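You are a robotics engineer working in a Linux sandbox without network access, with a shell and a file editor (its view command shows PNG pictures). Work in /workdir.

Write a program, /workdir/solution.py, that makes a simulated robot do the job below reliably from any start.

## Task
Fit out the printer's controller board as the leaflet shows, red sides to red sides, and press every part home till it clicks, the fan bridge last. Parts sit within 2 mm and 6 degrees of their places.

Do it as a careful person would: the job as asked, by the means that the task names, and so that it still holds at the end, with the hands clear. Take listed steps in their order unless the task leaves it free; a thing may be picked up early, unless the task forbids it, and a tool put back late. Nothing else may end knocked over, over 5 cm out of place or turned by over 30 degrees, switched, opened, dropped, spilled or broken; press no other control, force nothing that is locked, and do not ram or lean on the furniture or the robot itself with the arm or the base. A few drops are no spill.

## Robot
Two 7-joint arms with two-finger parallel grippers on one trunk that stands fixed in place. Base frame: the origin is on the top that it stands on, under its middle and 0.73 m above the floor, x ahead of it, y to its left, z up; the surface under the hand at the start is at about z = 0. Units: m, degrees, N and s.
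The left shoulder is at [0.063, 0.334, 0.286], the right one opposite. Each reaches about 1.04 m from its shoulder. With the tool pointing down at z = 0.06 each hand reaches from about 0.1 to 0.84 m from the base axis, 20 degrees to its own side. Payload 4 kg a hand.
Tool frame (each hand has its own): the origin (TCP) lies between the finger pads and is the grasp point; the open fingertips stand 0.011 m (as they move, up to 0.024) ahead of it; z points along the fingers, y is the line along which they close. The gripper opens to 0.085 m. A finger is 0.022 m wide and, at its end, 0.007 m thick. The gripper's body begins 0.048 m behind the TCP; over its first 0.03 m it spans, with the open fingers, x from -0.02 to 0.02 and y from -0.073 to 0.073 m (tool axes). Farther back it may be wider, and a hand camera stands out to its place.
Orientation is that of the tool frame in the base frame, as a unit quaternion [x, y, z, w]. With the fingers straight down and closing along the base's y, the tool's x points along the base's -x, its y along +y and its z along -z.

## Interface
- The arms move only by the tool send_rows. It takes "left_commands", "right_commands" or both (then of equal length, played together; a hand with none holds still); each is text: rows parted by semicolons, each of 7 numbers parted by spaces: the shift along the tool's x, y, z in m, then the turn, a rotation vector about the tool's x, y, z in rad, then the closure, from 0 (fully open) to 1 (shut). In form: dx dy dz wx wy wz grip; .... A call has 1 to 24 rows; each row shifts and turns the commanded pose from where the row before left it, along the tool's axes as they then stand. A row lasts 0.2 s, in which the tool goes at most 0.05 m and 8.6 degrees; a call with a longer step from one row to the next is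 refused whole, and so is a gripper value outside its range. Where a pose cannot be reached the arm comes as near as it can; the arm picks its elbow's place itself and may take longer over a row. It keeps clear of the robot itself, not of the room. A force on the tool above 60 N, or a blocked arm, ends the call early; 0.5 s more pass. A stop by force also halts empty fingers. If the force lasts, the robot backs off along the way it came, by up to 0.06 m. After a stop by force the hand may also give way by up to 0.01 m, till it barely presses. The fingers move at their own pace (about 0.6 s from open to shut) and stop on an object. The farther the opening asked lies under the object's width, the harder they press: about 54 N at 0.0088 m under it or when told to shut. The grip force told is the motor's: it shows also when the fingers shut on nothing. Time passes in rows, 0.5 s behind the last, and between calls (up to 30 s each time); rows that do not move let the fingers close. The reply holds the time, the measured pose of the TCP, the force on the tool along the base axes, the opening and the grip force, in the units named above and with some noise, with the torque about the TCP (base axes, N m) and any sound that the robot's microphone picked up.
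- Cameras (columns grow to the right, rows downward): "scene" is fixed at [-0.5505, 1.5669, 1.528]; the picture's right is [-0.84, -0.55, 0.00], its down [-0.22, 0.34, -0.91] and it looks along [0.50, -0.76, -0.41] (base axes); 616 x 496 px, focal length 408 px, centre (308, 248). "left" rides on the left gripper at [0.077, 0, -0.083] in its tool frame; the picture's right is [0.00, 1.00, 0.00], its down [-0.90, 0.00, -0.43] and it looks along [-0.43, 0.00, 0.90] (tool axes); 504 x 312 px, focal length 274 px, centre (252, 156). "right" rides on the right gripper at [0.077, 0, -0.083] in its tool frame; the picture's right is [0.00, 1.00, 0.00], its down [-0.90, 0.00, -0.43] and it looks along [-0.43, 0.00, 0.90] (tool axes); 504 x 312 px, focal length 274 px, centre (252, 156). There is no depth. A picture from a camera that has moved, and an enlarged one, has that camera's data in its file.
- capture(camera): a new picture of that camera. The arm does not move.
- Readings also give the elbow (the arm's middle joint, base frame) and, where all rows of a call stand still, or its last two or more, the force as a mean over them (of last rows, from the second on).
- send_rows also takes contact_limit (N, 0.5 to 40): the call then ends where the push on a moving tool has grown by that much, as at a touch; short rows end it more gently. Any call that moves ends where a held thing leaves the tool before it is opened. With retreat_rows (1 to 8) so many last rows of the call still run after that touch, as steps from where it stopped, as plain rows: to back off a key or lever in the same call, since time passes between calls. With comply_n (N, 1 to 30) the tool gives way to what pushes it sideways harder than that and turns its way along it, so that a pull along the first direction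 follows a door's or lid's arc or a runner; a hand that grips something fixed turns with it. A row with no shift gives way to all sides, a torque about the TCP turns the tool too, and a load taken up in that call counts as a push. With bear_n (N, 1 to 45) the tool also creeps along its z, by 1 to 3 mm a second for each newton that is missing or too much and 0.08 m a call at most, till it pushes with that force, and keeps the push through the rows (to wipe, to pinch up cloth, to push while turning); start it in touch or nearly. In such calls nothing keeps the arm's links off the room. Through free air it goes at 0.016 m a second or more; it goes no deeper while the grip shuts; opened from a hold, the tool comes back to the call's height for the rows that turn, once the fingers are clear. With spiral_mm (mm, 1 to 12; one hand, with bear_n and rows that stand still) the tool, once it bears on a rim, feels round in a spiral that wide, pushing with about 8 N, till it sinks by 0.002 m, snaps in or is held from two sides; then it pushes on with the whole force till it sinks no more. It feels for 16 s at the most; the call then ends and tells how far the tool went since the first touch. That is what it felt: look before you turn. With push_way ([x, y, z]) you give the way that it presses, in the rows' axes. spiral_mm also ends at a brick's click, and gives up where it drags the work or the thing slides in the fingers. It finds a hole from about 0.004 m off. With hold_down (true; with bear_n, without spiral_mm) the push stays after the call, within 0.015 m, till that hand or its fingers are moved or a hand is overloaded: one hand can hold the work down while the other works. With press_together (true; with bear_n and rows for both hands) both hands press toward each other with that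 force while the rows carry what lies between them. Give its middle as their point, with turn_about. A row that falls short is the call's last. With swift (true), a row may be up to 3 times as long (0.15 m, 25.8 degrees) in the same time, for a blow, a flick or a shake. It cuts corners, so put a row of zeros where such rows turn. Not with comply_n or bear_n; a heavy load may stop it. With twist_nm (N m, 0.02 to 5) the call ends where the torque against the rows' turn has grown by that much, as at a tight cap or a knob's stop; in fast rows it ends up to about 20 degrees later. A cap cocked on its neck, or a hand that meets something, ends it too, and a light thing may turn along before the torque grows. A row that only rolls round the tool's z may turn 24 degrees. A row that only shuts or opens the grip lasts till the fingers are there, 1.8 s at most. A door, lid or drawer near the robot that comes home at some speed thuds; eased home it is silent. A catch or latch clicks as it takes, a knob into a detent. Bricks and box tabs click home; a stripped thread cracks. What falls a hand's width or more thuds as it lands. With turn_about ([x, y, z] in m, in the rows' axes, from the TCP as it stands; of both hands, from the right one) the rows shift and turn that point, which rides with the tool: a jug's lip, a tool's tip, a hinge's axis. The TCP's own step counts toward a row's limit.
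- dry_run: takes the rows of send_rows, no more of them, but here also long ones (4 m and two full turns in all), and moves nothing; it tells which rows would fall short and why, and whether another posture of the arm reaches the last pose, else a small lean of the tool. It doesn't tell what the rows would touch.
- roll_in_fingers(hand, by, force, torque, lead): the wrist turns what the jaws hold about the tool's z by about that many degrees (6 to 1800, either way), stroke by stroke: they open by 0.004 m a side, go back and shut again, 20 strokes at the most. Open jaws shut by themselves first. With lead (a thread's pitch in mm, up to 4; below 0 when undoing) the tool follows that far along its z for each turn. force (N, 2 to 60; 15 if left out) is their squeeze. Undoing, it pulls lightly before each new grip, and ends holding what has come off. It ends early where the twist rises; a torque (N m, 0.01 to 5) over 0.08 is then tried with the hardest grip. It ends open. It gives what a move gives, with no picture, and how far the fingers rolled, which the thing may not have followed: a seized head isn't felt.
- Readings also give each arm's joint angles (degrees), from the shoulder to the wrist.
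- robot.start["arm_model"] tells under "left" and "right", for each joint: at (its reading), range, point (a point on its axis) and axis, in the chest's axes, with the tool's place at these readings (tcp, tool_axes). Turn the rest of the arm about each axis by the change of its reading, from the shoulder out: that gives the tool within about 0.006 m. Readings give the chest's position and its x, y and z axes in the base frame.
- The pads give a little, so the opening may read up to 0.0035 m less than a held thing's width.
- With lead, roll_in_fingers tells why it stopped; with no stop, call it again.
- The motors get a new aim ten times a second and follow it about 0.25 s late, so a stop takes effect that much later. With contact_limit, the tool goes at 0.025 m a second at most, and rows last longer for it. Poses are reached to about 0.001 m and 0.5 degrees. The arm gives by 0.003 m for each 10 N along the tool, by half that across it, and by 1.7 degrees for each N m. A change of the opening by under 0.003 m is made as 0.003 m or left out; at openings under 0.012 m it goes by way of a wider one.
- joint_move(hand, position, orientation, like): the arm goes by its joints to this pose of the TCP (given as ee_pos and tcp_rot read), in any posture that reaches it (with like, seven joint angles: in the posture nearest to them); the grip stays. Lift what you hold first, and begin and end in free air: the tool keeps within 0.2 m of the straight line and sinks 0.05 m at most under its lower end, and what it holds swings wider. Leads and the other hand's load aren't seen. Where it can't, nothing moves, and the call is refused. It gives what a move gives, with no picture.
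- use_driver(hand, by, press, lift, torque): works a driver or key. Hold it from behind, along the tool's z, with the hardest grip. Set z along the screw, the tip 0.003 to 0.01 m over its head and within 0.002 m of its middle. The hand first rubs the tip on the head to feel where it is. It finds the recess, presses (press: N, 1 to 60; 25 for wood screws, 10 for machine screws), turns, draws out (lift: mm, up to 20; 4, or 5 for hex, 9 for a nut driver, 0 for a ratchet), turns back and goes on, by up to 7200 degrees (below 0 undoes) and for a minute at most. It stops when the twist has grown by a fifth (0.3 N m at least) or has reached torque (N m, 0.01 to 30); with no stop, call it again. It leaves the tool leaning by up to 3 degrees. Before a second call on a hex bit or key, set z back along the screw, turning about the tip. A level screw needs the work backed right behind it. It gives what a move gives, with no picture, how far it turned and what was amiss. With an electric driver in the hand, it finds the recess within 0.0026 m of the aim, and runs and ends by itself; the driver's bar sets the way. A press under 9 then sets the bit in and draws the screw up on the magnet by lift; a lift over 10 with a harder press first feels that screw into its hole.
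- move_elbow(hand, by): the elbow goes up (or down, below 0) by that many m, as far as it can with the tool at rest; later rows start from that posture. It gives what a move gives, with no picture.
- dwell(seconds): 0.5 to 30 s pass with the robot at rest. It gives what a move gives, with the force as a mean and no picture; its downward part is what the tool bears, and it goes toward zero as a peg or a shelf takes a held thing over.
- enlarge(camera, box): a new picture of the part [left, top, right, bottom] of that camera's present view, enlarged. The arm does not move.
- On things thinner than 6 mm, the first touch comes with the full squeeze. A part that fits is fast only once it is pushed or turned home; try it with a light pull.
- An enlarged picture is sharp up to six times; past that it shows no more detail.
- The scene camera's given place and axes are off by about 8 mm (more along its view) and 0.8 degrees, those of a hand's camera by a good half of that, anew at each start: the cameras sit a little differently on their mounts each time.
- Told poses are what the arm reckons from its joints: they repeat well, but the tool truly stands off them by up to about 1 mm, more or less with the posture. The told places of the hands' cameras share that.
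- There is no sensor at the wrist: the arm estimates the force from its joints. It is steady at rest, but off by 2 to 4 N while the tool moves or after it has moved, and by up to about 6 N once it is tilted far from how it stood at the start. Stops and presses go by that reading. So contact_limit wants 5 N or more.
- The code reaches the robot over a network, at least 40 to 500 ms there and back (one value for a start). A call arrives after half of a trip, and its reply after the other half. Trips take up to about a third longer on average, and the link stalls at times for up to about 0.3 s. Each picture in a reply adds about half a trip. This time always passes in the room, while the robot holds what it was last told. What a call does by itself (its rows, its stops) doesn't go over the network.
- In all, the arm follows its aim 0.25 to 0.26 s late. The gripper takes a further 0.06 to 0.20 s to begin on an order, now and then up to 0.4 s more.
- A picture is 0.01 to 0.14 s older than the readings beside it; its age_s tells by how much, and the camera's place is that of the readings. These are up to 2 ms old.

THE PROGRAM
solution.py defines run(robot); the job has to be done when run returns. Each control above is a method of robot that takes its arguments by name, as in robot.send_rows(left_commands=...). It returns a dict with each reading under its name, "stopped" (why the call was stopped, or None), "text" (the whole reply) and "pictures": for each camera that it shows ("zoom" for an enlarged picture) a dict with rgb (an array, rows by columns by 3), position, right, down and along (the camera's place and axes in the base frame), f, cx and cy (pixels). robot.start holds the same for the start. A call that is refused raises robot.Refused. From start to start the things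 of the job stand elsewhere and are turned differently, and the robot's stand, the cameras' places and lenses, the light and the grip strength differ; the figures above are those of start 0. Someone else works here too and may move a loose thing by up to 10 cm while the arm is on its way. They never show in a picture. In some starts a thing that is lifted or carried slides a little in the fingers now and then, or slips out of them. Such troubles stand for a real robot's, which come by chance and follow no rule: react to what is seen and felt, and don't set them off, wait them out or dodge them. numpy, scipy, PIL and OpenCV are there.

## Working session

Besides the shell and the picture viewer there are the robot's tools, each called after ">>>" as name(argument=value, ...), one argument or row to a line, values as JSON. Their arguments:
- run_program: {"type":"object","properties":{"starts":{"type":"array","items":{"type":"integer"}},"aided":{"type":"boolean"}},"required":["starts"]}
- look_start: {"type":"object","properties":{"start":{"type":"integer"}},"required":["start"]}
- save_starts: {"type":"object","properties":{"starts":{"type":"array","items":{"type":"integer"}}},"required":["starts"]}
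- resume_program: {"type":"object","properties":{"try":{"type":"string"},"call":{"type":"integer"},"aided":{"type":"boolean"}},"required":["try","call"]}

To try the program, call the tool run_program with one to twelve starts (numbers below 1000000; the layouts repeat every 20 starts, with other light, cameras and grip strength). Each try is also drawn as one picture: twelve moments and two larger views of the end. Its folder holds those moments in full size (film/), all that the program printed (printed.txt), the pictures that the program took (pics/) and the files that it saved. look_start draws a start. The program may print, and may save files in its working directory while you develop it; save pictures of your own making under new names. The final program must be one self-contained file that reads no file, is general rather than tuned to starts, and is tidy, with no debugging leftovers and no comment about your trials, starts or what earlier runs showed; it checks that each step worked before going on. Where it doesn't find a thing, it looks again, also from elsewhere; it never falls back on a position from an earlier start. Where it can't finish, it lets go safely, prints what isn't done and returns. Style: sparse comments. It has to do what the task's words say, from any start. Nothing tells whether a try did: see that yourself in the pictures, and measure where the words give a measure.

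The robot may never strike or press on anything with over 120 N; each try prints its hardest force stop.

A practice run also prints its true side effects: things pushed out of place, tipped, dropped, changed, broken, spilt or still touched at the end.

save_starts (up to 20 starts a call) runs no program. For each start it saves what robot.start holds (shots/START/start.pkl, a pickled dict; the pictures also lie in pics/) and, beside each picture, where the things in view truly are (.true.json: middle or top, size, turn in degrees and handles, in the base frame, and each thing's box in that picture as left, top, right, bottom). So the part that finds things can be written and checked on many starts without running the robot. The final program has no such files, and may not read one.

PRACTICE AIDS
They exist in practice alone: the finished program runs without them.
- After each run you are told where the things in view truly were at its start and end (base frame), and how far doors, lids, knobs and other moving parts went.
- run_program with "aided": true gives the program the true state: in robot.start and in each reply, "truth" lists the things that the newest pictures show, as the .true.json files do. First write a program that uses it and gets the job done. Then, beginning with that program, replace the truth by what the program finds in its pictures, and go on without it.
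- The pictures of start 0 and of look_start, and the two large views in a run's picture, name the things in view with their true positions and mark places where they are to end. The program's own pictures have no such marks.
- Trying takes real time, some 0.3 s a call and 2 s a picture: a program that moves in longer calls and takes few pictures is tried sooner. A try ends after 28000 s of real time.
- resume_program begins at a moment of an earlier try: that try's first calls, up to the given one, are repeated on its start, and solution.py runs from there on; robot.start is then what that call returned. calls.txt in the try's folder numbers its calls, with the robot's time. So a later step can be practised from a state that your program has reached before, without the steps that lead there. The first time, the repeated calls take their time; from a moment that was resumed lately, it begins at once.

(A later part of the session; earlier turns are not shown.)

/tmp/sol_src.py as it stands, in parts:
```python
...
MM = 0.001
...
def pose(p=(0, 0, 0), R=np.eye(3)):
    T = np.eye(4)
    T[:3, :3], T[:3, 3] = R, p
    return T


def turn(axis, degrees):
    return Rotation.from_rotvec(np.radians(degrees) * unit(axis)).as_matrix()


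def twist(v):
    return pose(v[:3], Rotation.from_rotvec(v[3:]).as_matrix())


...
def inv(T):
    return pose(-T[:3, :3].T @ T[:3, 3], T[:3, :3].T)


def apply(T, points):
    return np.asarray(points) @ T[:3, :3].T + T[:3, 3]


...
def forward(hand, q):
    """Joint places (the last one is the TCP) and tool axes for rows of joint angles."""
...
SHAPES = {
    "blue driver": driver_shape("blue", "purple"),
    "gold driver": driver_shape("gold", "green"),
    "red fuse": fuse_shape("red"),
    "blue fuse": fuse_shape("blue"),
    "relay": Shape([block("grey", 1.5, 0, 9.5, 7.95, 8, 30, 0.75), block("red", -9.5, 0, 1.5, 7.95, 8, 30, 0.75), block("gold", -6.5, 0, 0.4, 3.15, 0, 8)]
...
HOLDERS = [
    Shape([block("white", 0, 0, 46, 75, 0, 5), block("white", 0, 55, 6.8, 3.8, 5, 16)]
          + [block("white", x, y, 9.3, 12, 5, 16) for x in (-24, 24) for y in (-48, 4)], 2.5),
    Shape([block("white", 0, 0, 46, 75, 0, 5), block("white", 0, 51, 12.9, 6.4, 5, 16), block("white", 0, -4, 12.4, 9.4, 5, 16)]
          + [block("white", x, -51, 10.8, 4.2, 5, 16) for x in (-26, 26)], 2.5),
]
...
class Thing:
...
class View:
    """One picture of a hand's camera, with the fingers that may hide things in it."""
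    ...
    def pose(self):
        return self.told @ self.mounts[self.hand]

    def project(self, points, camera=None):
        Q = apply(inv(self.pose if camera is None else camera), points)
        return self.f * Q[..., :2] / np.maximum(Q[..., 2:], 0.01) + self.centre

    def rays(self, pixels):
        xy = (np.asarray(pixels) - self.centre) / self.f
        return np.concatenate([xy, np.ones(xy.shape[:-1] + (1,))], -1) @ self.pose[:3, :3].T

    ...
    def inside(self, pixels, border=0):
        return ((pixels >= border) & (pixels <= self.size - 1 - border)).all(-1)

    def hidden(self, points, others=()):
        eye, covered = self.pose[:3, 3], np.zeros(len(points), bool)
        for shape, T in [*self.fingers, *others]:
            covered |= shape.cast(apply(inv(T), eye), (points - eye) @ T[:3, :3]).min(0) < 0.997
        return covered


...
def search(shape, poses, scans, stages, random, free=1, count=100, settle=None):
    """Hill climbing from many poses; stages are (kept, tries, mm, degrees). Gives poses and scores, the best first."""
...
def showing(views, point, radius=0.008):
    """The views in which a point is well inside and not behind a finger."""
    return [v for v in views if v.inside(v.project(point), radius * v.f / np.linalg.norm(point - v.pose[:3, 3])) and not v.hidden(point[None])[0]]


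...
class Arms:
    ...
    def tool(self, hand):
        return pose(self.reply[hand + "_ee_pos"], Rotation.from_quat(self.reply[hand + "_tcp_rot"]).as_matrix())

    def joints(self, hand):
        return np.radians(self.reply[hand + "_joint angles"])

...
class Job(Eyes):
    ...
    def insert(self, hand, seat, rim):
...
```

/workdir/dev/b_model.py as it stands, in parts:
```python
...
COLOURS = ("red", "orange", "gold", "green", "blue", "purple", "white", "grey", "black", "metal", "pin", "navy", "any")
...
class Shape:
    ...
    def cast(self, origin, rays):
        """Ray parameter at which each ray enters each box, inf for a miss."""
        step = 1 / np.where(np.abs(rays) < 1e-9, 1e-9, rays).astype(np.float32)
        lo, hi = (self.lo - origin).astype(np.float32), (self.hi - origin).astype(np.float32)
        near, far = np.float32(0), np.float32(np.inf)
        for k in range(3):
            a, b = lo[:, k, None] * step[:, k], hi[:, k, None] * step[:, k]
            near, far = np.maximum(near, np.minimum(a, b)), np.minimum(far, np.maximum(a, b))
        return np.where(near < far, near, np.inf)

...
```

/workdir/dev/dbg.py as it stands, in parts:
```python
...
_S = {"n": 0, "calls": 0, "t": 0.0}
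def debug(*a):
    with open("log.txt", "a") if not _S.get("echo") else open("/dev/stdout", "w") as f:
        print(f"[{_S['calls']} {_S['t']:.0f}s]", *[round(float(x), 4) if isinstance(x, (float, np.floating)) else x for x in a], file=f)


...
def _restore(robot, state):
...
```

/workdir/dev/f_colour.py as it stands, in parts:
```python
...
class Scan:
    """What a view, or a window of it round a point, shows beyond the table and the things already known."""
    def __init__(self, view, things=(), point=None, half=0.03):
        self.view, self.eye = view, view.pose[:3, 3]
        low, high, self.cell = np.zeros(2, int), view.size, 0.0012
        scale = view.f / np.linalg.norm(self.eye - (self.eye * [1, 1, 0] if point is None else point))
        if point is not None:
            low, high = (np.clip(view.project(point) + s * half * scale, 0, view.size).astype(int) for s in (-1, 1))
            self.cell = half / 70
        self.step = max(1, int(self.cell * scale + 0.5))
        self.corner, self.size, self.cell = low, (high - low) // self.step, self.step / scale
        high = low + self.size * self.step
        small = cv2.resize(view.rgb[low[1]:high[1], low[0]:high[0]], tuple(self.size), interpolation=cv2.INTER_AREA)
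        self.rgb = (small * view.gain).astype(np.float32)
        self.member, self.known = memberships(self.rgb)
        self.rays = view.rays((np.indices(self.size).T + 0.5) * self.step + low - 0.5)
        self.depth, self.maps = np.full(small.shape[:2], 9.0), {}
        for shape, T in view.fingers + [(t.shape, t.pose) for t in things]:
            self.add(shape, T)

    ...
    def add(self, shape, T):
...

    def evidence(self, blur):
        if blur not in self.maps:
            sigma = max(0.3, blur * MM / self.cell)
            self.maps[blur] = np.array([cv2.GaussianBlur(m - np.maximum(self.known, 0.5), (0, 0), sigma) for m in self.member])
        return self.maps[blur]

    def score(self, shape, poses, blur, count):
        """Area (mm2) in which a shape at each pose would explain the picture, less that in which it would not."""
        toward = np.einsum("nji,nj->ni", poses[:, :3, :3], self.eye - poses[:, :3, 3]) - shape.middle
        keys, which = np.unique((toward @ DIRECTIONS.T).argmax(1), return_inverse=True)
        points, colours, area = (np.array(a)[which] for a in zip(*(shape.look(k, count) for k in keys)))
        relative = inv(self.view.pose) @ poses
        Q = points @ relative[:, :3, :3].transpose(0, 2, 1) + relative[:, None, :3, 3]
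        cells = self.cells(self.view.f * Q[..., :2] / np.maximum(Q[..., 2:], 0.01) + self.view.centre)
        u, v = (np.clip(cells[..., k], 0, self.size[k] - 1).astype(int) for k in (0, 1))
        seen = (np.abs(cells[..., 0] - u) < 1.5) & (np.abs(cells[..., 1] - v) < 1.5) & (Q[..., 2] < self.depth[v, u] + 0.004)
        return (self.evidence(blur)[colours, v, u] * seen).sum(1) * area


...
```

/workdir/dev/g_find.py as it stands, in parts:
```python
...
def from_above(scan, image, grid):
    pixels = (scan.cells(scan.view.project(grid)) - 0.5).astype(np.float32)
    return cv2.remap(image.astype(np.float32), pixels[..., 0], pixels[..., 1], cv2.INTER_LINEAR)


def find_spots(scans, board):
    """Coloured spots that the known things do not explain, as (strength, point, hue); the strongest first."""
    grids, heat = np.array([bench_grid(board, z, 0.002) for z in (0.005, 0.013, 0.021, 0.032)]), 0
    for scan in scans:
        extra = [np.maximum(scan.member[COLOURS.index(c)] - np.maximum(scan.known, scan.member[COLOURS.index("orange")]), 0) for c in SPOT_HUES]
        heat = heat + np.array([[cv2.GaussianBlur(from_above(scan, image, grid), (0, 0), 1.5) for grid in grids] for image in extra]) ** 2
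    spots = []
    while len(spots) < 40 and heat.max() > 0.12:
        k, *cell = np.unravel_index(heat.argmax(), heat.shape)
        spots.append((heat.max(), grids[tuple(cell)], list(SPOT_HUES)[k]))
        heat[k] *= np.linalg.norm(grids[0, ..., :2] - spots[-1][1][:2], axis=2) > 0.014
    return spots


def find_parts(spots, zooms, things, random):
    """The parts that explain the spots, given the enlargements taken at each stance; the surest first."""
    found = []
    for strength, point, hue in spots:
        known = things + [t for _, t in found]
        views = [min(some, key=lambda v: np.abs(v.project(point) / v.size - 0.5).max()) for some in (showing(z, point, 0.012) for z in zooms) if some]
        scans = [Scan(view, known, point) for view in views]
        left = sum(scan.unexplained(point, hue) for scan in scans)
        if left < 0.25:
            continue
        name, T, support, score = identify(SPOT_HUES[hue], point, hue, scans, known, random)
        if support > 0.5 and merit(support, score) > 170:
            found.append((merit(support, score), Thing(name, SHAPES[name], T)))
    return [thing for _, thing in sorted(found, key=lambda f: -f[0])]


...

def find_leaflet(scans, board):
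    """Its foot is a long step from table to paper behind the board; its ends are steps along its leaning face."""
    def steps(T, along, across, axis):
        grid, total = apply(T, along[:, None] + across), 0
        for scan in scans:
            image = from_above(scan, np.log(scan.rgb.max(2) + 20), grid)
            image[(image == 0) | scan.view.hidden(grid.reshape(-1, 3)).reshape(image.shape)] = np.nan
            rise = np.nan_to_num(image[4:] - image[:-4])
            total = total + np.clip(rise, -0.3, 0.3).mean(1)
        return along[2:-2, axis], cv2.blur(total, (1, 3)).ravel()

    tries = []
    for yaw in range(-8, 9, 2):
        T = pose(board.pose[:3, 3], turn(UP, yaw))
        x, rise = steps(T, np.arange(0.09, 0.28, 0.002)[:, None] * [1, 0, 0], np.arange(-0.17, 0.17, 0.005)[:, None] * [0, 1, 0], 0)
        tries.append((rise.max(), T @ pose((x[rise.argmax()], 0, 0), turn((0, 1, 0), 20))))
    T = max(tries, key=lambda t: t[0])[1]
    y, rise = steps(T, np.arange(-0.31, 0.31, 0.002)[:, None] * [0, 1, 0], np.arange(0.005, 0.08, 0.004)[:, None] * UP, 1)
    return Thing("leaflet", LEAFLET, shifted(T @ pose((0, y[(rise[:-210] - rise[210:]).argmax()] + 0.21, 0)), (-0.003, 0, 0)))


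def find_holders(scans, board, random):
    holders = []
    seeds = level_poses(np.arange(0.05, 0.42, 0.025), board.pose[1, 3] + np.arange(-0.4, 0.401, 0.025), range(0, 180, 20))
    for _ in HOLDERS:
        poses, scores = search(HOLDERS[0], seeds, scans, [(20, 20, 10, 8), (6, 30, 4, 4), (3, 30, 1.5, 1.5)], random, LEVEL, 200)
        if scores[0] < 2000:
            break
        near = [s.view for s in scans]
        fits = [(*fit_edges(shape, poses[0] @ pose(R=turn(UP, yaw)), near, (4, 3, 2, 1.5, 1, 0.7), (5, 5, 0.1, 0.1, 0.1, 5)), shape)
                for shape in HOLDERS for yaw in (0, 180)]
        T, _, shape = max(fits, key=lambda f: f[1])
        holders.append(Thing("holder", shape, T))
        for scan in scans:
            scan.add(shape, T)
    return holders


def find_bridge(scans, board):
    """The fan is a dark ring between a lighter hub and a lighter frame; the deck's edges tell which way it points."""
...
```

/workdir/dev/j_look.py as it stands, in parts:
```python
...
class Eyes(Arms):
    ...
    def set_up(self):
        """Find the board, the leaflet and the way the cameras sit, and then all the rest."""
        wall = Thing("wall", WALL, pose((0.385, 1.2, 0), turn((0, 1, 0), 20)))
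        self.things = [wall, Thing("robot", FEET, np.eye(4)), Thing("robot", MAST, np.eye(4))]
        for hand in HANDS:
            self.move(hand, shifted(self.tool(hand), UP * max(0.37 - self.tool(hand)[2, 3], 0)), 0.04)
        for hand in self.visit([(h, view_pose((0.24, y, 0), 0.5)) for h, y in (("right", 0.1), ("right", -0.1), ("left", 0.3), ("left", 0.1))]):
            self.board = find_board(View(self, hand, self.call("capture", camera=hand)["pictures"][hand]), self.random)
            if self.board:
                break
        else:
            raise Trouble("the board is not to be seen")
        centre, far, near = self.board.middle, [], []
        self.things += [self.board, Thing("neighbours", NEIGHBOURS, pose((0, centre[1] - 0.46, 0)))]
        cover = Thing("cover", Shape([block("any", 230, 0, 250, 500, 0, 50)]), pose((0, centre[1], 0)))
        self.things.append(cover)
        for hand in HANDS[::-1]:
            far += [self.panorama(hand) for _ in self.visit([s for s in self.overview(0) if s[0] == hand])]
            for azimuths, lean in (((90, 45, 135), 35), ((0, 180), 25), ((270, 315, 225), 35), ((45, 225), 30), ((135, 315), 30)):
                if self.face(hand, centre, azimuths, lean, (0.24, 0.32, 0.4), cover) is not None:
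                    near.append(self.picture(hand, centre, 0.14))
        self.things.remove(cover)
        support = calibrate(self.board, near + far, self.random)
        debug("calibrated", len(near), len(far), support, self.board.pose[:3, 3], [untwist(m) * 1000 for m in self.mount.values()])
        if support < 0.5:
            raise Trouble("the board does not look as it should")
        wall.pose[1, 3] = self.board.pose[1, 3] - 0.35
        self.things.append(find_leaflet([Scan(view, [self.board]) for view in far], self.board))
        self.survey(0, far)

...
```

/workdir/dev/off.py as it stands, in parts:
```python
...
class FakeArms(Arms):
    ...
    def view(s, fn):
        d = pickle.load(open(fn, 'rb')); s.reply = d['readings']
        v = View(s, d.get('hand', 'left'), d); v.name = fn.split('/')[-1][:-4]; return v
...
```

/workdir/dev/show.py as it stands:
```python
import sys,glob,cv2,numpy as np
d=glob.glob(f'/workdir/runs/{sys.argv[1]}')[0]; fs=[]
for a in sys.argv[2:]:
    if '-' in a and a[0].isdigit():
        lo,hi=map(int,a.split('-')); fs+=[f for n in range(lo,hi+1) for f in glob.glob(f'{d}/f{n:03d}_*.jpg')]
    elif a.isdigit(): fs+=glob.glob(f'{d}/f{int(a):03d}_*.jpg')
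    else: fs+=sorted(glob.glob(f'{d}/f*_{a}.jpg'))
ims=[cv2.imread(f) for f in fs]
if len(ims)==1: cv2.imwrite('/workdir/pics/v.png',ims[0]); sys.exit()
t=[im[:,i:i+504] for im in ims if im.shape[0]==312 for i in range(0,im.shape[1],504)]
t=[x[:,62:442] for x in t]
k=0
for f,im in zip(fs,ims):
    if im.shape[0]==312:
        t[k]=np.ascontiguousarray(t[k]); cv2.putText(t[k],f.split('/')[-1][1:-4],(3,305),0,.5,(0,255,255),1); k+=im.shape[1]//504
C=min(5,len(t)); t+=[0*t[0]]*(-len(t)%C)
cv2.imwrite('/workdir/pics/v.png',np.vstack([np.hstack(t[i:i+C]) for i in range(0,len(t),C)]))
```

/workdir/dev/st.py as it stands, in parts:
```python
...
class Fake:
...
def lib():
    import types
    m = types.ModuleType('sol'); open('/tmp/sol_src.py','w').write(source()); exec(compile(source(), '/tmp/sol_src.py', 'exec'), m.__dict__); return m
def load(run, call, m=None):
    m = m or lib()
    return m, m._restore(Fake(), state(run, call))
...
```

```bash
cd /workdir && python3 - <<'E'
s=open('dev/f_colour.py').read()
a=s.index("    def evidence(self"); b=s.index("    def score(self")
s=s[:a]+'''    def evidence(self, shape, blur):
        maps, done = self.maps.setdefault(blur, (np.zeros(self.member.shape, np.float32), set()))
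        for c in {COLOURS.index(name) for name in shape.colours} - done:
            maps[c] = cv2.GaussianBlur(self.member[c] - np.maximum(self.known, 0.5), (0, 0), max(0.3, blur * MM / self.cell))
            done.add(c)
        return maps

'''+s[b:]
s=s.replace("self.evidence(blur)[","self.evidence(shape, blur)[")
s=s.replace("self.rays = view.rays((np.indices(self.size).T + 0.5) * self.step + low - 0.5)","self.rays = np.float32(view.rays((np.indices(self.size).T + 0.5) * self.step + low - 0.5))")
s=s.replace("np.full(small.shape[:2], 9.0), {}","np.full(small.shape[:2], 9, np.float32), {}")
open('dev/f_colour.py','w').write(s)
s=open('dev/b_model.py').read()
s=s.replace('''        step = 1 / np.where''','''        if len(rays) > 20000:
            return np.hstack([self.cast(origin, rays[i:i + 20000]) for i in range(0, len(rays), 20000)])
        step = 1 / np.where''')
open('dev/b_model.py','w').write(s)
s=open('dev/j_look.py').read()
s=s.replace("find_leaflet([Scan(view, [self.board]) for view in far], self.board)","find_leaflet(far, self.board)")
open('dev/j_look.py','w').write(s)
s=open('dev/g_find.py').read()
s=s.replace("def find_leaflet(scans, board):","def find_leaflet(views, board):")
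s=s.replace('''        for scan in scans:
            image = from_above(scan, np.log(scan.rgb.max(2) + 20), grid)
            image[(image == 0) | scan.view.hidden(grid.reshape(-1, 3)).reshape(image.shape)] = np.nan
''','''        for view, level in zip(views, levels):
            image = cv2.remap(level, np.float32(view.project(grid)), None, cv2.INTER_LINEAR)
            image[(image == 0) | view.hidden(grid.reshape(-1, 3)).reshape(image.shape)] = np.nan
''').replace('''    tries = []
    for yaw in range(-8, 9, 2):''','''    tries, levels = [], [np.log(view.rgb.max(2) + np.float32(20)) for view in views]
    for yaw in range(-8, 9, 2):''')
open('dev/g_find.py','w').write(s)
E
for s in 017_start3 017_start9; do grep survey runs/$s/log.txt; done; python3 dev/show.py 017_start3 1; cp pics/v.png pics/v3.png;  python3 dev/show.py 017_start9 1; python3 - <<'E'
import cv2,numpy as np
a=cv2.imread('/workdir/pics/v3.png'); b=cv2.imread('/workdir/pics/v.png')
cv2.imwrite('/workdir/pics/v.png',np.vstack([a[:624],b[624:]]))
E
```

```text
[118 241s] #1 survey [('leaflet', [549, -25, 107], 20), ('holder', [284, -215, 8], 0), ('holder', [284, 164, 8], 0), ('bridge', [362, 24, 21], 0), ('plug', [180, -132, 7], 91), ('stick', [340, 165, 28], 0), ('red fuse', [159, 108, 3], 88), ('relay', [49, -174, 9], 90), ('gold driver', [195, 247, 7], 103), ('blue driver', [153, 151, 8], 103), ('blue driver', [374, -146, 8], 103), ('blue driver', [110, -56, 7], 104)]
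[119 235s] #1 survey [('leaflet', [540, 173, 107], 20), ('bridge', [379, 293, 21], 0), ('plug', [387, 160, 7], 89), ('blue fuse', [330, 128, 1], 87), ('relay', [186, 245, 7], 90), ('red fuse', [163, 153, 1], 86), ('blue driver', [431, 483, 7], 103), ('blue driver', [287, 396, 11], 103), ('blue driver', [313, 374, 7], 104), ('gold driver', [155, 335, 7], 104)]
```

View /workdir/pics/v.png

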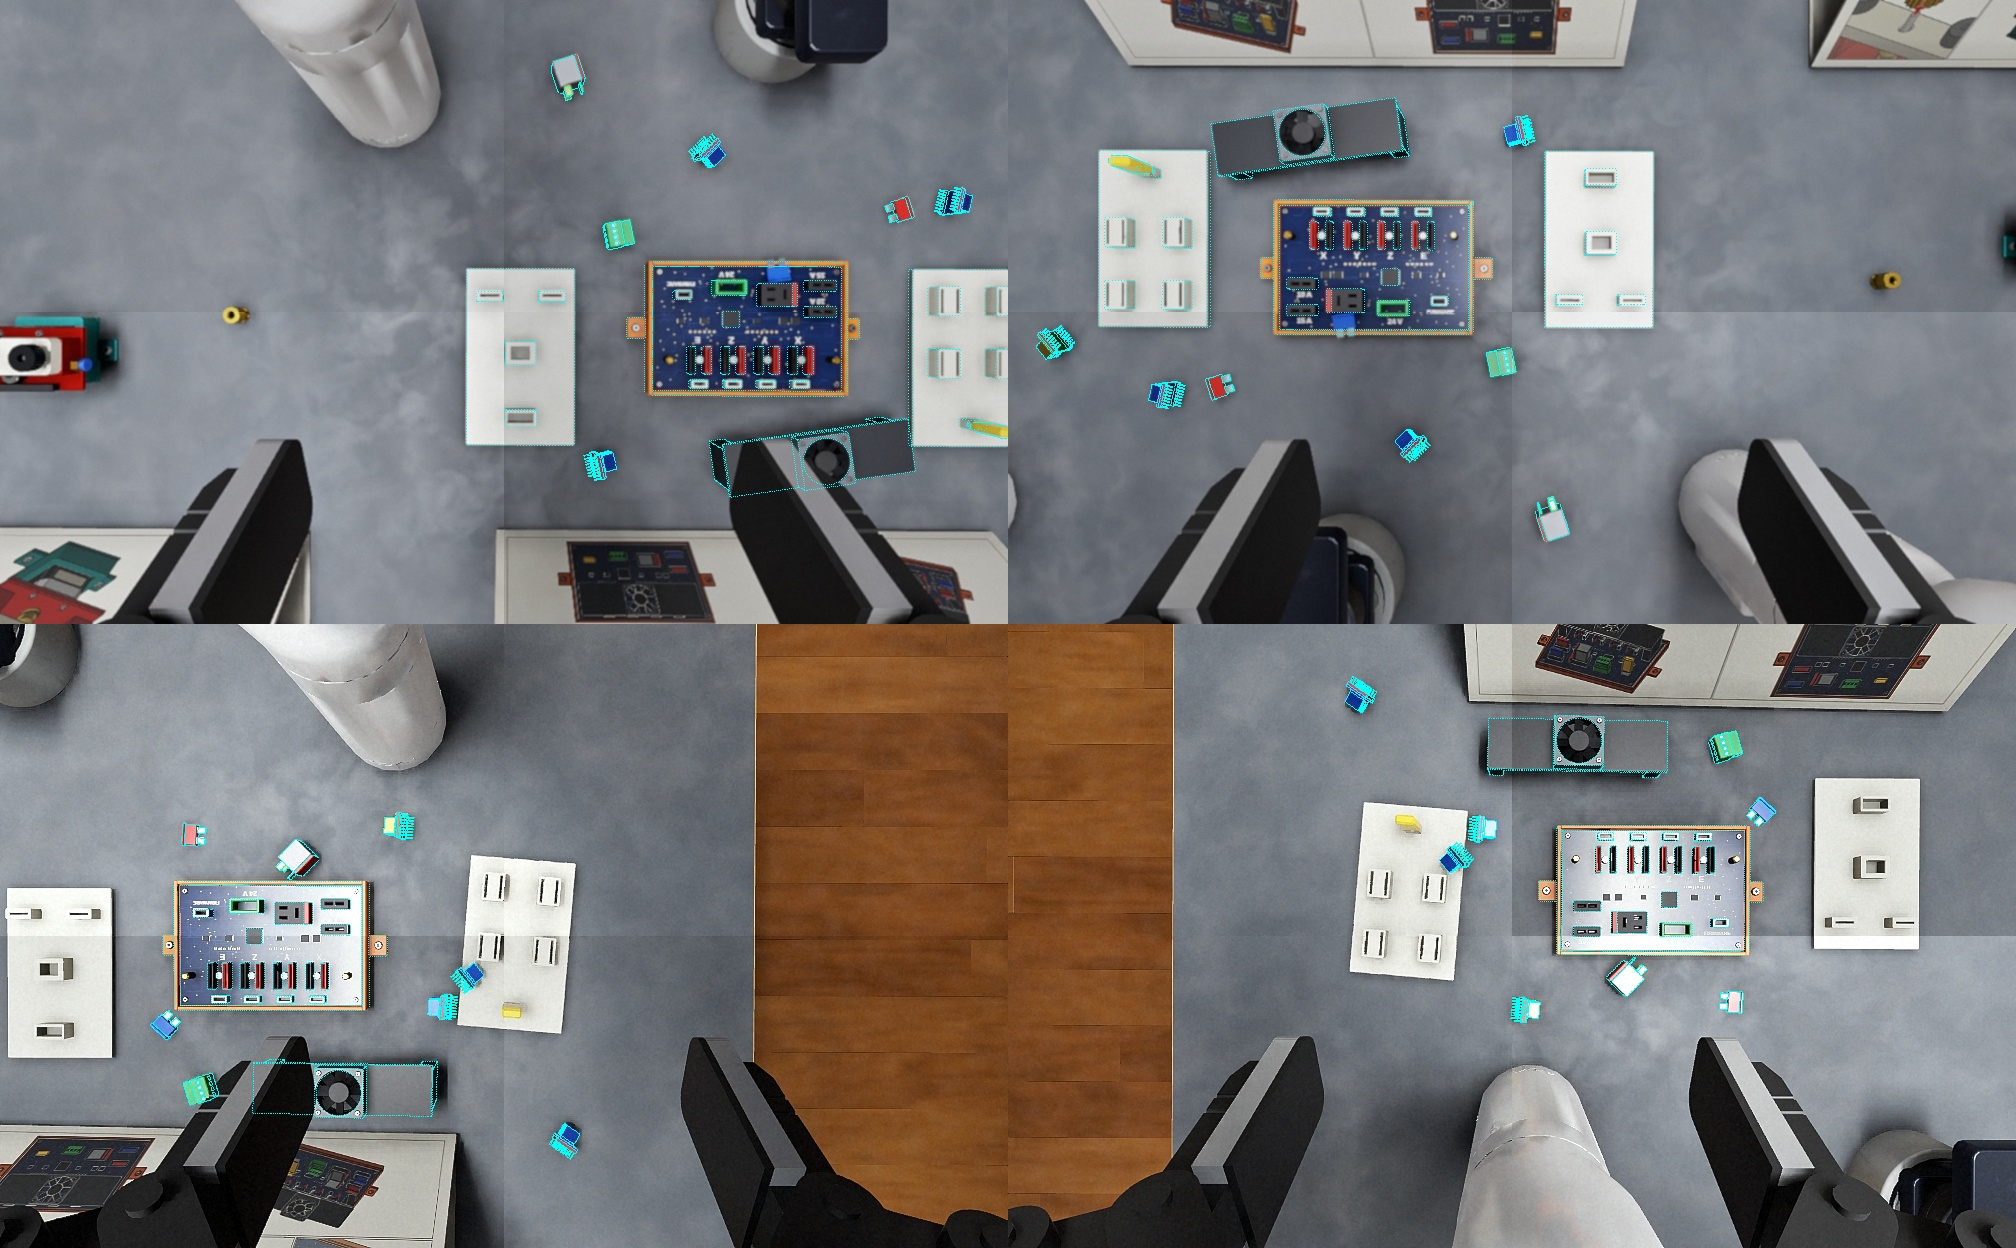

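```bash
cd /workdir && ls runs/017_start9/pics | head -12; ls runs/017_start9/pics | wc -l; cat runs/017_start9/pics/$(ls runs/017_start9/pics | grep zoom.json | head -1); echo; sed -n 1,30p runs/017_start9/calls.txt | tr '\n' ';'; ls shots/9 shots/9/pics; cat shots/9/pics/*scene.true.json | head -c 900
```

```text
000_left.json
000_left.png
000_right.json
000_right.png
000_scene.json
000_scene.png
007_right.json
007_right.png
011_zoom.json
011_zoom.png
012_zoom.json
012_zoom.png
140
{"position": [0.2496, 0.0273, 0.4806], "right": [-0.0008, 1.0, 0.0001], "down": [1.0, 0.0008, 0.0009], "along": [0.0009, 0.0001, -1.0], "f": 547.7, "cx": 504.0, "cy": 312.0, "age_s": 0.043}
1 1.8 s send_rows;2 3.4 s send_rows;3 5.9 s joint_move;4 8.0 s joint_move;5 9.4 s dwell;6 9.7 s capture;7 12.1 s joint_move;8 13.5 s dwell;9 13.8 s enlarge;10 14.2 s enlarge;11 14.7 s enlarge;12 15.1 s enlarge;13 27.6 s joint_move;14 28.9 s dwell;15 29.2 s enlarge;16 29.7 s enlarge;17 30.1 s enlarge;18 30.6 s enlarge;19 34.9 s joint_move;20 38.4 s joint_move;21 39.8 s dwell;22 40.1 s enlarge;23 45.5 s joint_move;24 46.9 s dwell;25 47.2 s enlarge;26 51.8 s joint_move;27 53.2 s dwell;28 53.5 s enlarge;29 61.9 s joint_move;30 64.1 s joint_move;shots/9:
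pics
start.pkl

shots/9/pics:
000_left.json
000_left.png
000_left.true.json
000_right.json
000_right.png
000_right.true.json
000_scene.json
000_scene.png
000_scene.true.json
{"time_s": 0.0, "things": [{"name": "blue motor driver", "centre": [0.313, 0.373, 0.007], "size": [0.015, 0.02, 0.022], "yaw": 85.0, "tilt": 103, "foot_top_z": [-0.003, 0.017]}, {"name": "blue motor driver", "centre": [0.43, 0.482, 0.007], "size": [0.015, 0.02, 0.022], "yaw": -35.0, "tilt": 103, "foot_top_z": [-0.003, 0.017]}, {"name": "blue fuse", "centre": [0.33, 0.128, 0.002], "size": [0.019, 0.005, 0.019], "yaw": 48.0, "tilt": 87, "foot_top_z": [-0.001, 0.005]}, {"name": "green terminal plug", "centre": [0.387, 0.16, 0.007], "size": [0.021, 0.014, 0.022], "yaw": -163.0, "tilt": 90, "foot_top_z": [0.0, 0.014]}, {"name": "memory stick", "centre": [0.314, 0.434, 0.028], "size": [0.016, 0.008, 0.037], "yaw": -95.0, "tilt": 0, "foot_top_z": [0.009, 0.046]}, {"name": "fan bridge", "centre": [0.379, 0.293, 0.022], "size": [0.149, 0.042, 0.043], "yaw": -91.0, "tilt": 0, "foot_top_z": [0.0, 0
```

```bash
cd /workdir && cat > dev/replay.py <<'E'
import sys, glob, json, pickle, cv2, numpy as np, re
sys.path.insert(0,'/workdir/dev'); import st
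def states(run):
    out={}
    with open(f'/workdir/runs/{run}/states.pkl','rb') as f:
        while True:
            try: n,s=pickle.load(f)
            except EOFError: return out
            out[n]=s
def pictures(m, run):
    S=states(run); d=f'/workdir/runs/{run}'
    calls=[int(l.split()[0]) for l in open(d+'/calls.txt') if 'enlarge' in l]
    out=[]
    for n,f in zip(calls,sorted(glob.glob(d+'/pics/*_zoom.png'), key=lambda f:int(f.split('/')[-1].split('_')[0]))):
        p=json.load(open(f[:-3]+'json')); p['file']=f
        out.append((n,p))
    return S,out
def view(m,S,n,p,mount,rgb=None):
    job=m._restore(st.Fake(),S[n if n in S else n-1]); job.mount=mount
    hand=min(m.HANDS,key=lambda h:np.linalg.norm(job.tool(h)[:3,3]-p['position']))
    return m.View(job,hand,{**p,'rgb':cv2.imread(p['file'])[:,:,::-1].copy() if rgb is None else rgb})
def survey(m, run):
    S,P=pictures(m,run); log=open(f'/workdir/runs/{run}/log.txt').read()
    cal=int(re.search(r'\[(\d+) \d+s\] calibrated',log)[1]); end=int(re.search(r'\[(\d+) \d+s\] #1 survey',log)[1])
    job=m._restore(st.Fake(),S[end]); far=[]; zooms=[]; i=0
    while i<len(P):
        n,p=P[i]
        if n<=cal and i+3<len(P) and P[i+3][0]==n+3 and abs(p['f']-548)<15:
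            im=[cv2.imread(q['file'])[:,:,::-1] for _,q in P[i:i+4]]
            far.append(view(m,S,n,p,job.mount,np.vstack([np.hstack(im[:2]),np.hstack(im[2:])]))); i+=4; continue
        if cal<n<=end:
            if P[i-1][0]!=n-1 or not zooms: zooms.append([])
            zooms[-1].append(view(m,S,n,p,job.mount))
        i+=1
    return job,far,zooms
if __name__=='__main__':
    import resource,time
    m=st.lib(); m._S['echo']=True
    for run in sys.argv[1:]:
        job,far,zooms=survey(m,run); t=time.time()
        fixed=[t for t in job.things if not t.loose and t.name!='holder']
        print(run,'leaflet',m.find_leaflet(far,job.board).middle,[t.middle for t in fixed if t.name=='leaflet'])
        scans=[m.Scan(v,fixed) for v in far]
        big=m.find_holders(scans,job.board,job.random)+m.find_bridge(scans,job.board)
        spots=m.find_spots(scans,job.board)
        parts=m.find_parts(spots,zooms,fixed+big,job.random)
        print(run,[(t.name,(t.middle*1000).round().astype(int).tolist()) for t in big+parts],len(parts),'%.0fs'%(time.time()-t),resource.getrusage(0).ru_maxrss//1024,'MB')
E
python3 - <<'E'
s=open('/workdir/dev/g_find.py').read()
s=s.replace('''        if scores[0] < 2000:''','''        debug("holder", scores[0], poses[0][:3, 3])
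        if scores[0] < 2000:''')
s=s.replace('''        if support > 0.5 and merit''','''        debug("spot", point, hue, round(float(strength), 2), round(float(left), 2), len(scans), name, support, score)
        if support > 0.5 and merit''')
open('/workdir/dev/g_find.py','w').write(s)
E
python3 dev/replay.py 017_start9 017_start3 | cut -c1-420
```

```text
Traceback (most recent call last):
  File "/workdir/dev/replay.py", line 40, in <module>
    job,far,zooms=survey(m,run); t=time.time()
                  ~~~~~~^^^^^^^
  File "/workdir/dev/replay.py", line 23, in survey
    S,P=pictures(m,run); log=open(f'/workdir/runs/{run}/log.txt').read()
        ~~~~~~~~^^^^^^^
  File "/workdir/dev/replay.py", line 11, in pictures
    S=states(run); d=f'/workdir/runs/{run}'
  File "/workdir/dev/replay.py", line 5, in states
    with open(f'/workdir/runs/{run}/states.pkl','rb') as f:
         ~~~~^^^^^^^^^^^^^^^^^^^^^^^^^^^^^^^^^^^^^^^^
FileNotFoundError: [Errno 2] No such file or directory: '/workdir/runs/017_start9/states.pkl'
```

```bash
cd /workdir && ls -la runs/017_start9 runs/017_start0 | head -30; ls *.pkl 2>/dev/null; grep -n "offline" solution.py
```

```text
runs/017_start0:
total 2212
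drwxr-xr-x  4 agent agent    4096 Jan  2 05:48 .
drwxr-xr-x 49 agent agent    4096 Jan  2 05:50 ..
-rw-r--r--  1 agent agent    2132 Jan  1  1970 calls.txt
-rw-r--r--  1 agent agent  613437 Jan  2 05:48 f001_survey.jpg
drwxr-xr-x  2 agent agent    4096 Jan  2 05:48 film
-rw-r--r--  1 agent agent 1529650 Jan  1  1970 film.png
-rw-r--r--  1 agent agent     660 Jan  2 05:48 log.txt
drwxr-xr-x  2 agent agent    4096 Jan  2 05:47 pics
-rw-r--r--  1 agent agent       8 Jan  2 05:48 printed.txt
-rw-r--r--  1 agent agent   85924 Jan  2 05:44 solution.py
-rw-r--r--  1 agent agent    3240 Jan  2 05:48 things001.pkl

runs/017_start9:
total 2376
drwxr-xr-x  4 agent agent    4096 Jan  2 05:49 .
drwxr-xr-x 49 agent agent    4096 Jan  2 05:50 ..
-rw-r--r--  1 agent agent    2297 Jan  1  1970 calls.txt
-rw-r--r--  1 agent agent  763223 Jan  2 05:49 f001_survey.jpg
drwxr-xr-x  2 agent agent    4096 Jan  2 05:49 film
-rw-r--r--  1 agent agent 1547603 Jan  1  1970 film.png
-rw-r--r--  1 agent agent     723 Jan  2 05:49 log.txt
drwxr-xr-x  2 agent agent    4096 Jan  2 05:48 pics
-rw-r--r--  1 agent agent       8 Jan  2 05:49 printed.txt
-rw-r--r--  1 agent agent   85924 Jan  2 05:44 solution.py
-rw-r--r--  1 agent agent    2724 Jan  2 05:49 things001.pkl
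1572:    if not getattr(self.robot, "offline", False):
```

```bash
cd /workdir && sed -i 's/if not getattr(self.robot, "offline", False):/if type(self.robot).__name__ != "Fake":/' dev/dbg.py && cat > dev/replay.py <<'E'
import sys, glob, json, pickle, cv2, numpy as np, re
sys.path.insert(0,'/workdir/dev'); import st
rgb=lambda f: cv2.imread(f)[:,:,::-1].copy()
def pictures(run):
    d=f'/workdir/runs/{run}'
    calls=[int(l.split()[0]) for l in open(d+'/calls.txt') if 'enlarge' in l]
    return [(n,{**json.load(open(f[:-3]+'json')),'file':f}) for n,f in zip(calls,sorted(glob.glob(d+'/pics/*_zoom.png'), key=lambda f:int(f.split('/')[-1].split('_')[0])))]
def scene(m,run,k=1):
    d=f'/workdir/runs/{run}'; log=open(d+'/log.txt').read()
    robot=st.Fake(); robot.start={'pictures':{h:{'rgb':rgb(f'{d}/pics/000_{h}.png')} for h in m.HANDS}}
    job=m.Job(robot)
    for h,v in zip(m.HANDS,re.findall(r'array\(\[(.*?)\]\)',re.search('calibrated.*',log)[0])): job.mount[h]=m.twist(np.array(eval(v))/1000)
    for name,T,loose,key in pickle.load(open(f'{d}/things{k:03d}.pkl','rb')):
        sh=m.SHAPES.get(name) or {'board':m.BOARD,'wall':m.WALL,'leaflet':m.LEAFLET,'neighbours':m.NEIGHBOURS,'robot':m.MAST if key else m.FEET,'holder':m.HOLDERS[int(key)]}[name]
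        job.things.append(m.Thing(name,sh,T)); job.things[-1].loose=loose
    job.board=[t for t in job.things if t.name=='board'][0]
    job.reply={'left_joint angles':[-42.8,5.4,4.1,96.6,-0.6,78.2,136.9],'right_joint angles':[-43.9,5.1,2.8,96.9,-0.3,77.8,-43.4],'left_opening':.0851,'right_opening':.0851}
    for h in m.HANDS: place(m,job,h)
    return job
def place(m,job,h,T=None):
    if T is None:
        P,R=m.forward(h,job.joints(h)); T=m.pose(P[0,-1],R[0])
    job.reply[h+'_ee_pos']=T[:3,3]; job.reply[h+'_tcp_rot']=m.Rotation.from_matrix(T[:3,:3]).as_quat()
def view(m,job,hand,p,im=None):
    place(m,job,hand,m.pose(p['position'],m.Rotation.from_matrix(np.array([p[k] for k in ('right','down','along')]).T).as_matrix())@m.inv(m.CAMERA))
    v=m.View(job,hand,{**p,'rgb':rgb(p['file']) if im is None else im}); place(m,job,hand); return v
def survey(m, run):
    P=pictures(run); log=open(f'/workdir/runs/{run}/log.txt').read()
    cal=int(re.search(r'\[(\d+) \d+s\] calibrated',log)[1]); end=int(re.search(r'\[(\d+) \d+s\] #1 survey',log)[1])
    job=scene(m,run); far=[]; zooms=[]; i=0
    while i<len(P):
        n,p=P[i]
        if n<=cal and i+3<len(P) and P[i+3][0]==n+3 and abs(p['f']-548)<15:
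            im=[rgb(q['file']) for _,q in P[i:i+4]]
            far.append(view(m,job,'right' if len(far)<2 else 'left',p,np.vstack([np.hstack(im[:2]),np.hstack(im[2:])]))); i+=4; continue
        if cal<n<=end:
            if P[i-1][0]!=n-1 or not zooms: zooms.append([])
            zooms[-1].append(view(m,job,min(far,key=lambda v:np.linalg.norm(v.told[:3,3]-p['position'])).hand,p))
        i+=1
    return job,far,zooms
if __name__=='__main__':
    import resource,time
    m=st.lib(); m._S['echo']=sys.argv[1]=='v'
    for run in sys.argv[2:]:
        job,far,zooms=survey(m,run); t=time.time()
        fixed=[t for t in job.things if not t.loose and t.name!='holder']
        print(run,'leaflet',m.find_leaflet(far,job.board).middle,[t.middle for t in fixed if t.name=='leaflet'],flush=True)
        scans=[m.Scan(v,fixed) for v in far]
        big=m.find_holders(scans,job.board,job.random)+m.find_bridge(scans,job.board)
        spots=m.find_spots(scans,job.board)
        parts=m.find_parts(spots,zooms,fixed+big,job.random)
        print(run,[(t.name,(t.middle*1000).round().astype(int).tolist()) for t in big+parts],len(parts),'%.0fs'%(time.time()-t),resource.getrusage(0).ru_maxrss//1024,'MB',flush=True)
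E
sed -i 's|with open("log.txt", "a") if not _S.get("echo") else open("/dev/stdout", "w") as f:|with open("/dev/stdout" if _S.get("echo") else "log.txt", "a") as f:|' dev/dbg.py
python3 dev/replay.py v 017_start9 017_start3 | cut -c1-420
```

```text
017_start9 leaflet [0.54  0.173 0.107] [array([0.54 , 0.173, 0.107])]
[0 0s] holder -564.6391 [0.261 0.439 0.   ]
[0 0s] spot [0.332 0.125 0.005] blue 3.82 3.92 4 blue fuse 0.8887 127.6435
[0 0s] spot [0.388 0.157 0.013] green 3.81 3.93 4 plug 0.8419 202.6326
[0 0s] spot [0.316 0.437 0.021] gold 2.99 2.76 3 relay 0.0981 180.6085
[0 0s] spot [0.16  0.149 0.005] red 2.86 3.67 4 red fuse 0.8375 118.7655
[0 0s] spot [0.282 0.403 0.013] blue 2.64 3.58 4 blue driver 0.7527 98.4081
[0 0s] spot [0.424 0.485 0.005] blue 2.62 2.88 3 blue driver 0.7487 141.4929
[0 0s] spot [0.314 0.367 0.005] blue 2.16 2.09 4 blue driver 0.7628 76.4346
[0 0s] spot [0.158 0.329 0.013] gold 1.78 2.3 4 gold driver 0.7443 62.5377
[0 0s] spot [0.19  0.257 0.013] red 1.63 2.43 4 relay 0.757 143.7737
[0 0s] spot [0.318 0.451 0.005] gold 1.37 1.2 3 relay 0.147 187.728
[0 0s] spot [0.312 0.423 0.032] gold 1.37 1.32 3 relay 0.1449 178.8037
[0 0s] spot [0.322 0.465 0.005] gold 0.71 0.92 3 relay 0.1429 177.6973
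[0 0s] spot [0.226 0.211 0.005] blue 0.36 1.34 4 blue fuse 0.6578 2.8029
017_start9 [('bridge', [379, 293, 21]), ('plug', [387, 160, 6]), ('blue fuse', [330, 128, 1]), ('relay', [186, 245, 7]), ('red fuse', [163, 153, 1]), ('blue driver', [430, 483, 7]), ('blue driver', [287, 396, 11]), ('blue driver', [313, 374, 7]), ('gold driver', [155, 335, 7]), ('blue fuse', [226, 206, 11])] 9 18s 571 MB
017_start3 leaflet [ 0.549 -0.025  0.107] [array([ 0.549, -0.025,  0.107])]
[0 0s] holder 16265.2973 [ 0.284 -0.218  0.   ]
[0 0s] holder 15064.1219 [0.286 0.166 0.   ]
[0 0s] spot [ 0.18  -0.127  0.013] green 3.9 3.96 4 plug 0.8471 213.6233
[0 0s] spot [0.34  0.165 0.032] gold 3.39 2.83 3 stick 0.8923 117.816
[0 0s] spot [0.158 0.111 0.005] red 2.8 2.97 4 red fuse 0.8688 96.5249
[0 0s] spot [0.154 0.159 0.013] blue 2.44 3.4 4 blue driver 0.714 86.4508
[0 0s] spot [ 0.37  -0.137  0.005] blue 1.94 2.67 4 blue driver 0.7411 73.3204
[0 0s] spot [ 0.114 -0.047  0.005] blue 1.75 2.3 4 blue driver 0.6952 68.5332
[0 0s] spot [0.214 0.001 0.013] blue 1.74 1.94 4 blue fuse 0.6012 22.5595
[0 0s] spot [ 0.06  -0.175  0.013] gold 1.62 2.46 4 relay 0.8424 103.9966
[0 0s] spot [ 0.216 -0.013  0.032] blue 1.17 0.26 4 blue fuse 0.9359 0.0
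[0 0s] spot [0.19  0.251 0.013] gold 1.05 1.82 3 gold driver 0.7824 96.799
[0 0s] spot [ 0.28  -0.201  0.013] gold 0.34 1.06 4 relay 0.0736 -2.3002
[0 0s] spot [ 0.224 -0.041  0.013] blue 0.33 1.24 4 blue fuse 0.736 1.3183
017_start3 [('holder', [284, -215, 8]), ('holder', [284, 164, 8]), ('bridge', [362, 24, 21]), ('plug', [180, -132, 7]), ('stick', [340, 165, 26]), ('red fuse', [159, 108, 3]), ('relay', [49, -174, 9]), ('gold driver', [195, 247, 7]), ('blue driver', [153, 151, 8]), ('blue driver', [374, -146, 8]), ('blue fuse', [219, -9, 3]), ('blue driver', [110, -56, 7]), ('blue fuse', [223, -42, 9]), ('blue fuse', [211, 0, 15])] 1
```

```bash
cd /workdir && cat > /tmp/t1.py <<'E'
import sys,glob; sys.path.insert(0,'/workdir/dev')
import st,replay,numpy as np,cv2
m=st.lib()
tiles=[]
for d in sorted(glob.glob('/workdir/runs/01[78]_start*'),key=lambda d:int(d.split('start')[1])):
    run=d.split('/')[-1]
    if not glob.glob(d+'/things001.pkl'): continue
    job,far,zooms=replay.survey(m,run)
    H=[t.pose for t in job.things if t.name=='holder'] or [m.pose((.259,.438,0),m.turn(m.UP,-95)),m.pose((.285,.035,0),m.turn(m.UP,-90))]
    out=[]
    for v in far:
        low=(v.rgb*v.gain).min(2)
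        for T in H:
            g=np.array([(x,y,.005) for x in np.linspace(-.04,.04,9) for y in np.linspace(-.07,.07,15)])
            r=np.array([(x,y,0) for x in (-.056,.056) for y in np.linspace(-.07,.07,15)]+[(x,y,0) for y in (-.085,.085) for x in np.linspace(-.04,.04,9)])
            a,b=[v.project(m.apply(T,P)) for P in (g,r)]
            if v.inside(a).mean()>.9:
                f=lambda u: np.median(low[u[v.inside(u)][:,1].astype(int),u[v.inside(u)][:,0].astype(int)])
                out.append('%d/%d(%d)'%(f(a),f(b),np.median(low)))
    print(run,' '.join(out),far[0].gain.round(2),far[2].gain.round(2))
    for name,p in (('017_start3',(.212,-.002,.014)),('017_start2',(.209,.194,.016)),('018_start18',(.247,-.029,.014))):
        if run==name:
            row=[]
            for z in zooms:
                for v in m.showing(z,np.array(p),.012)[:1]:
                    u=v.project(np.array(p)); s=m.Scan(v,[job.board],np.array(p))
                    ev=s.member[m.COLOURS.index('blue')]-np.maximum(s.known,.5)
                    row+= [cv2.resize(np.uint8(s.rgb.clip(0,255))[:,:,::-1],(230,230)),cv2.resize(cv2.cvtColor(np.uint8(128+250*ev.clip(-.5,.5)),cv2.COLOR_GRAY2BGR),(230,230))]
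            row+=[0*row[0]]*(8-len(row)); tiles.append(np.hstack(row))
cv2.imwrite('/workdir/pics/v.png',np.vstack(tiles))
E
python3 /tmp/t1.py
```

```text
017_start0 203/103(123) 225/135(124) 212/123(124) 223/138(100) 199/127(100) 200/127(113) 193/115(113) [1.01 1.   0.98] [1.04 1.   0.96]
017_start2 204/116(123) 219/133(128) 206/123(128) 222/144(98) 204/125(98) 229/140(128) 208/122(128) [1.05 1.02 0.93] [1.09 1.02 0.91]
017_start3 188/105(126) 223/128(121) 202/117(121) 220/144(128) 218/140(128) 213/126(123) 223/137(123) [1.04 1.   0.96] [1.06 1.01 0.94]
017_start5 209/114(141) 208/117(131) 220/133(131) 228/135(125) 226/125(128) 227/137(128) [1.02 1.   0.98] [1.05 1.   0.95]
017_start6 216/141(153) 218/137(153) 219/141(143) 217/138(143) 224/146(149) 232/179(149) 234/157(160) 231/148(160) [1.02 1.01 0.97] [1.1  0.99 0.92]
017_start7 218/130(163) 231/142(163) 232/139(147) 246/162(147) 246/151(150) 246/173(150) 253/155(156) 253/176(156) [0.97 1.01 1.02] [0.99 1.   1.01]
017_start9 140/75(77) 148/77(71) 140/73(71) 214/127(108) 216/137(108) 213/130(120) 212/123(120) [1.01 1.   1.  ] [1.04 1.   0.96]
018_start11 200/120(150) 242/157(147) 223/147(147) 241/157(155) 247/168(155) 251/163(154) 229/151(154) [0.99 1.   1.01] [0.98 1.   1.02]
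018_start12 195/100(116) 218/135(120) 190/111(120) 211/132(113) 212/127(113) 214/136(129) 227/133(129) [1.03 1.01 0.95] [1.04 1.01 0.95]
018_start13 215/112(120) 225/119(120) 220/115(118) 207/109(118) 211/116(109) 220/121(109) 231/131(120) 216/117(120) [0.96 1.   1.03] [0.95 1.01 1.04]
018_start14 232/149(157) 233/148(157) 241/160(151) 219/136(151) 242/146(153) 240/169(153) 245/149(143) 238/141(143) [1.04 1.   0.96] [0.96 1.01 1.04]
018_start15 198/108(121) 196/115(111) 183/105(111) 226/147(120) 223/136(120) 207/120(126) 214/144(126) [1.03 1.02 0.95] [1.14 1.01 0.89]
018_start16 198/106(128) 222/132(134) 216/136(134) 218/141(113) 216/133(113) 214/133(121) 201/121(121) [1.1  1.02 0.91] [1.1  1.02 0.9 ]
018_start18 229/121(143) 225/145(132) 231/134(132) 225/145(132) 232/137(132) 231/135(131) 221/131(131) [1.01 1.   0.99] [1.02 1.01 0.97]
018_start19 217/136(145) 206/107(145) 211/132(140) 231/152(140) 250/166(149) 234/154(144) 246/145(144) [0.97 1.   1.02] [1.01 1.   1.  ]
```

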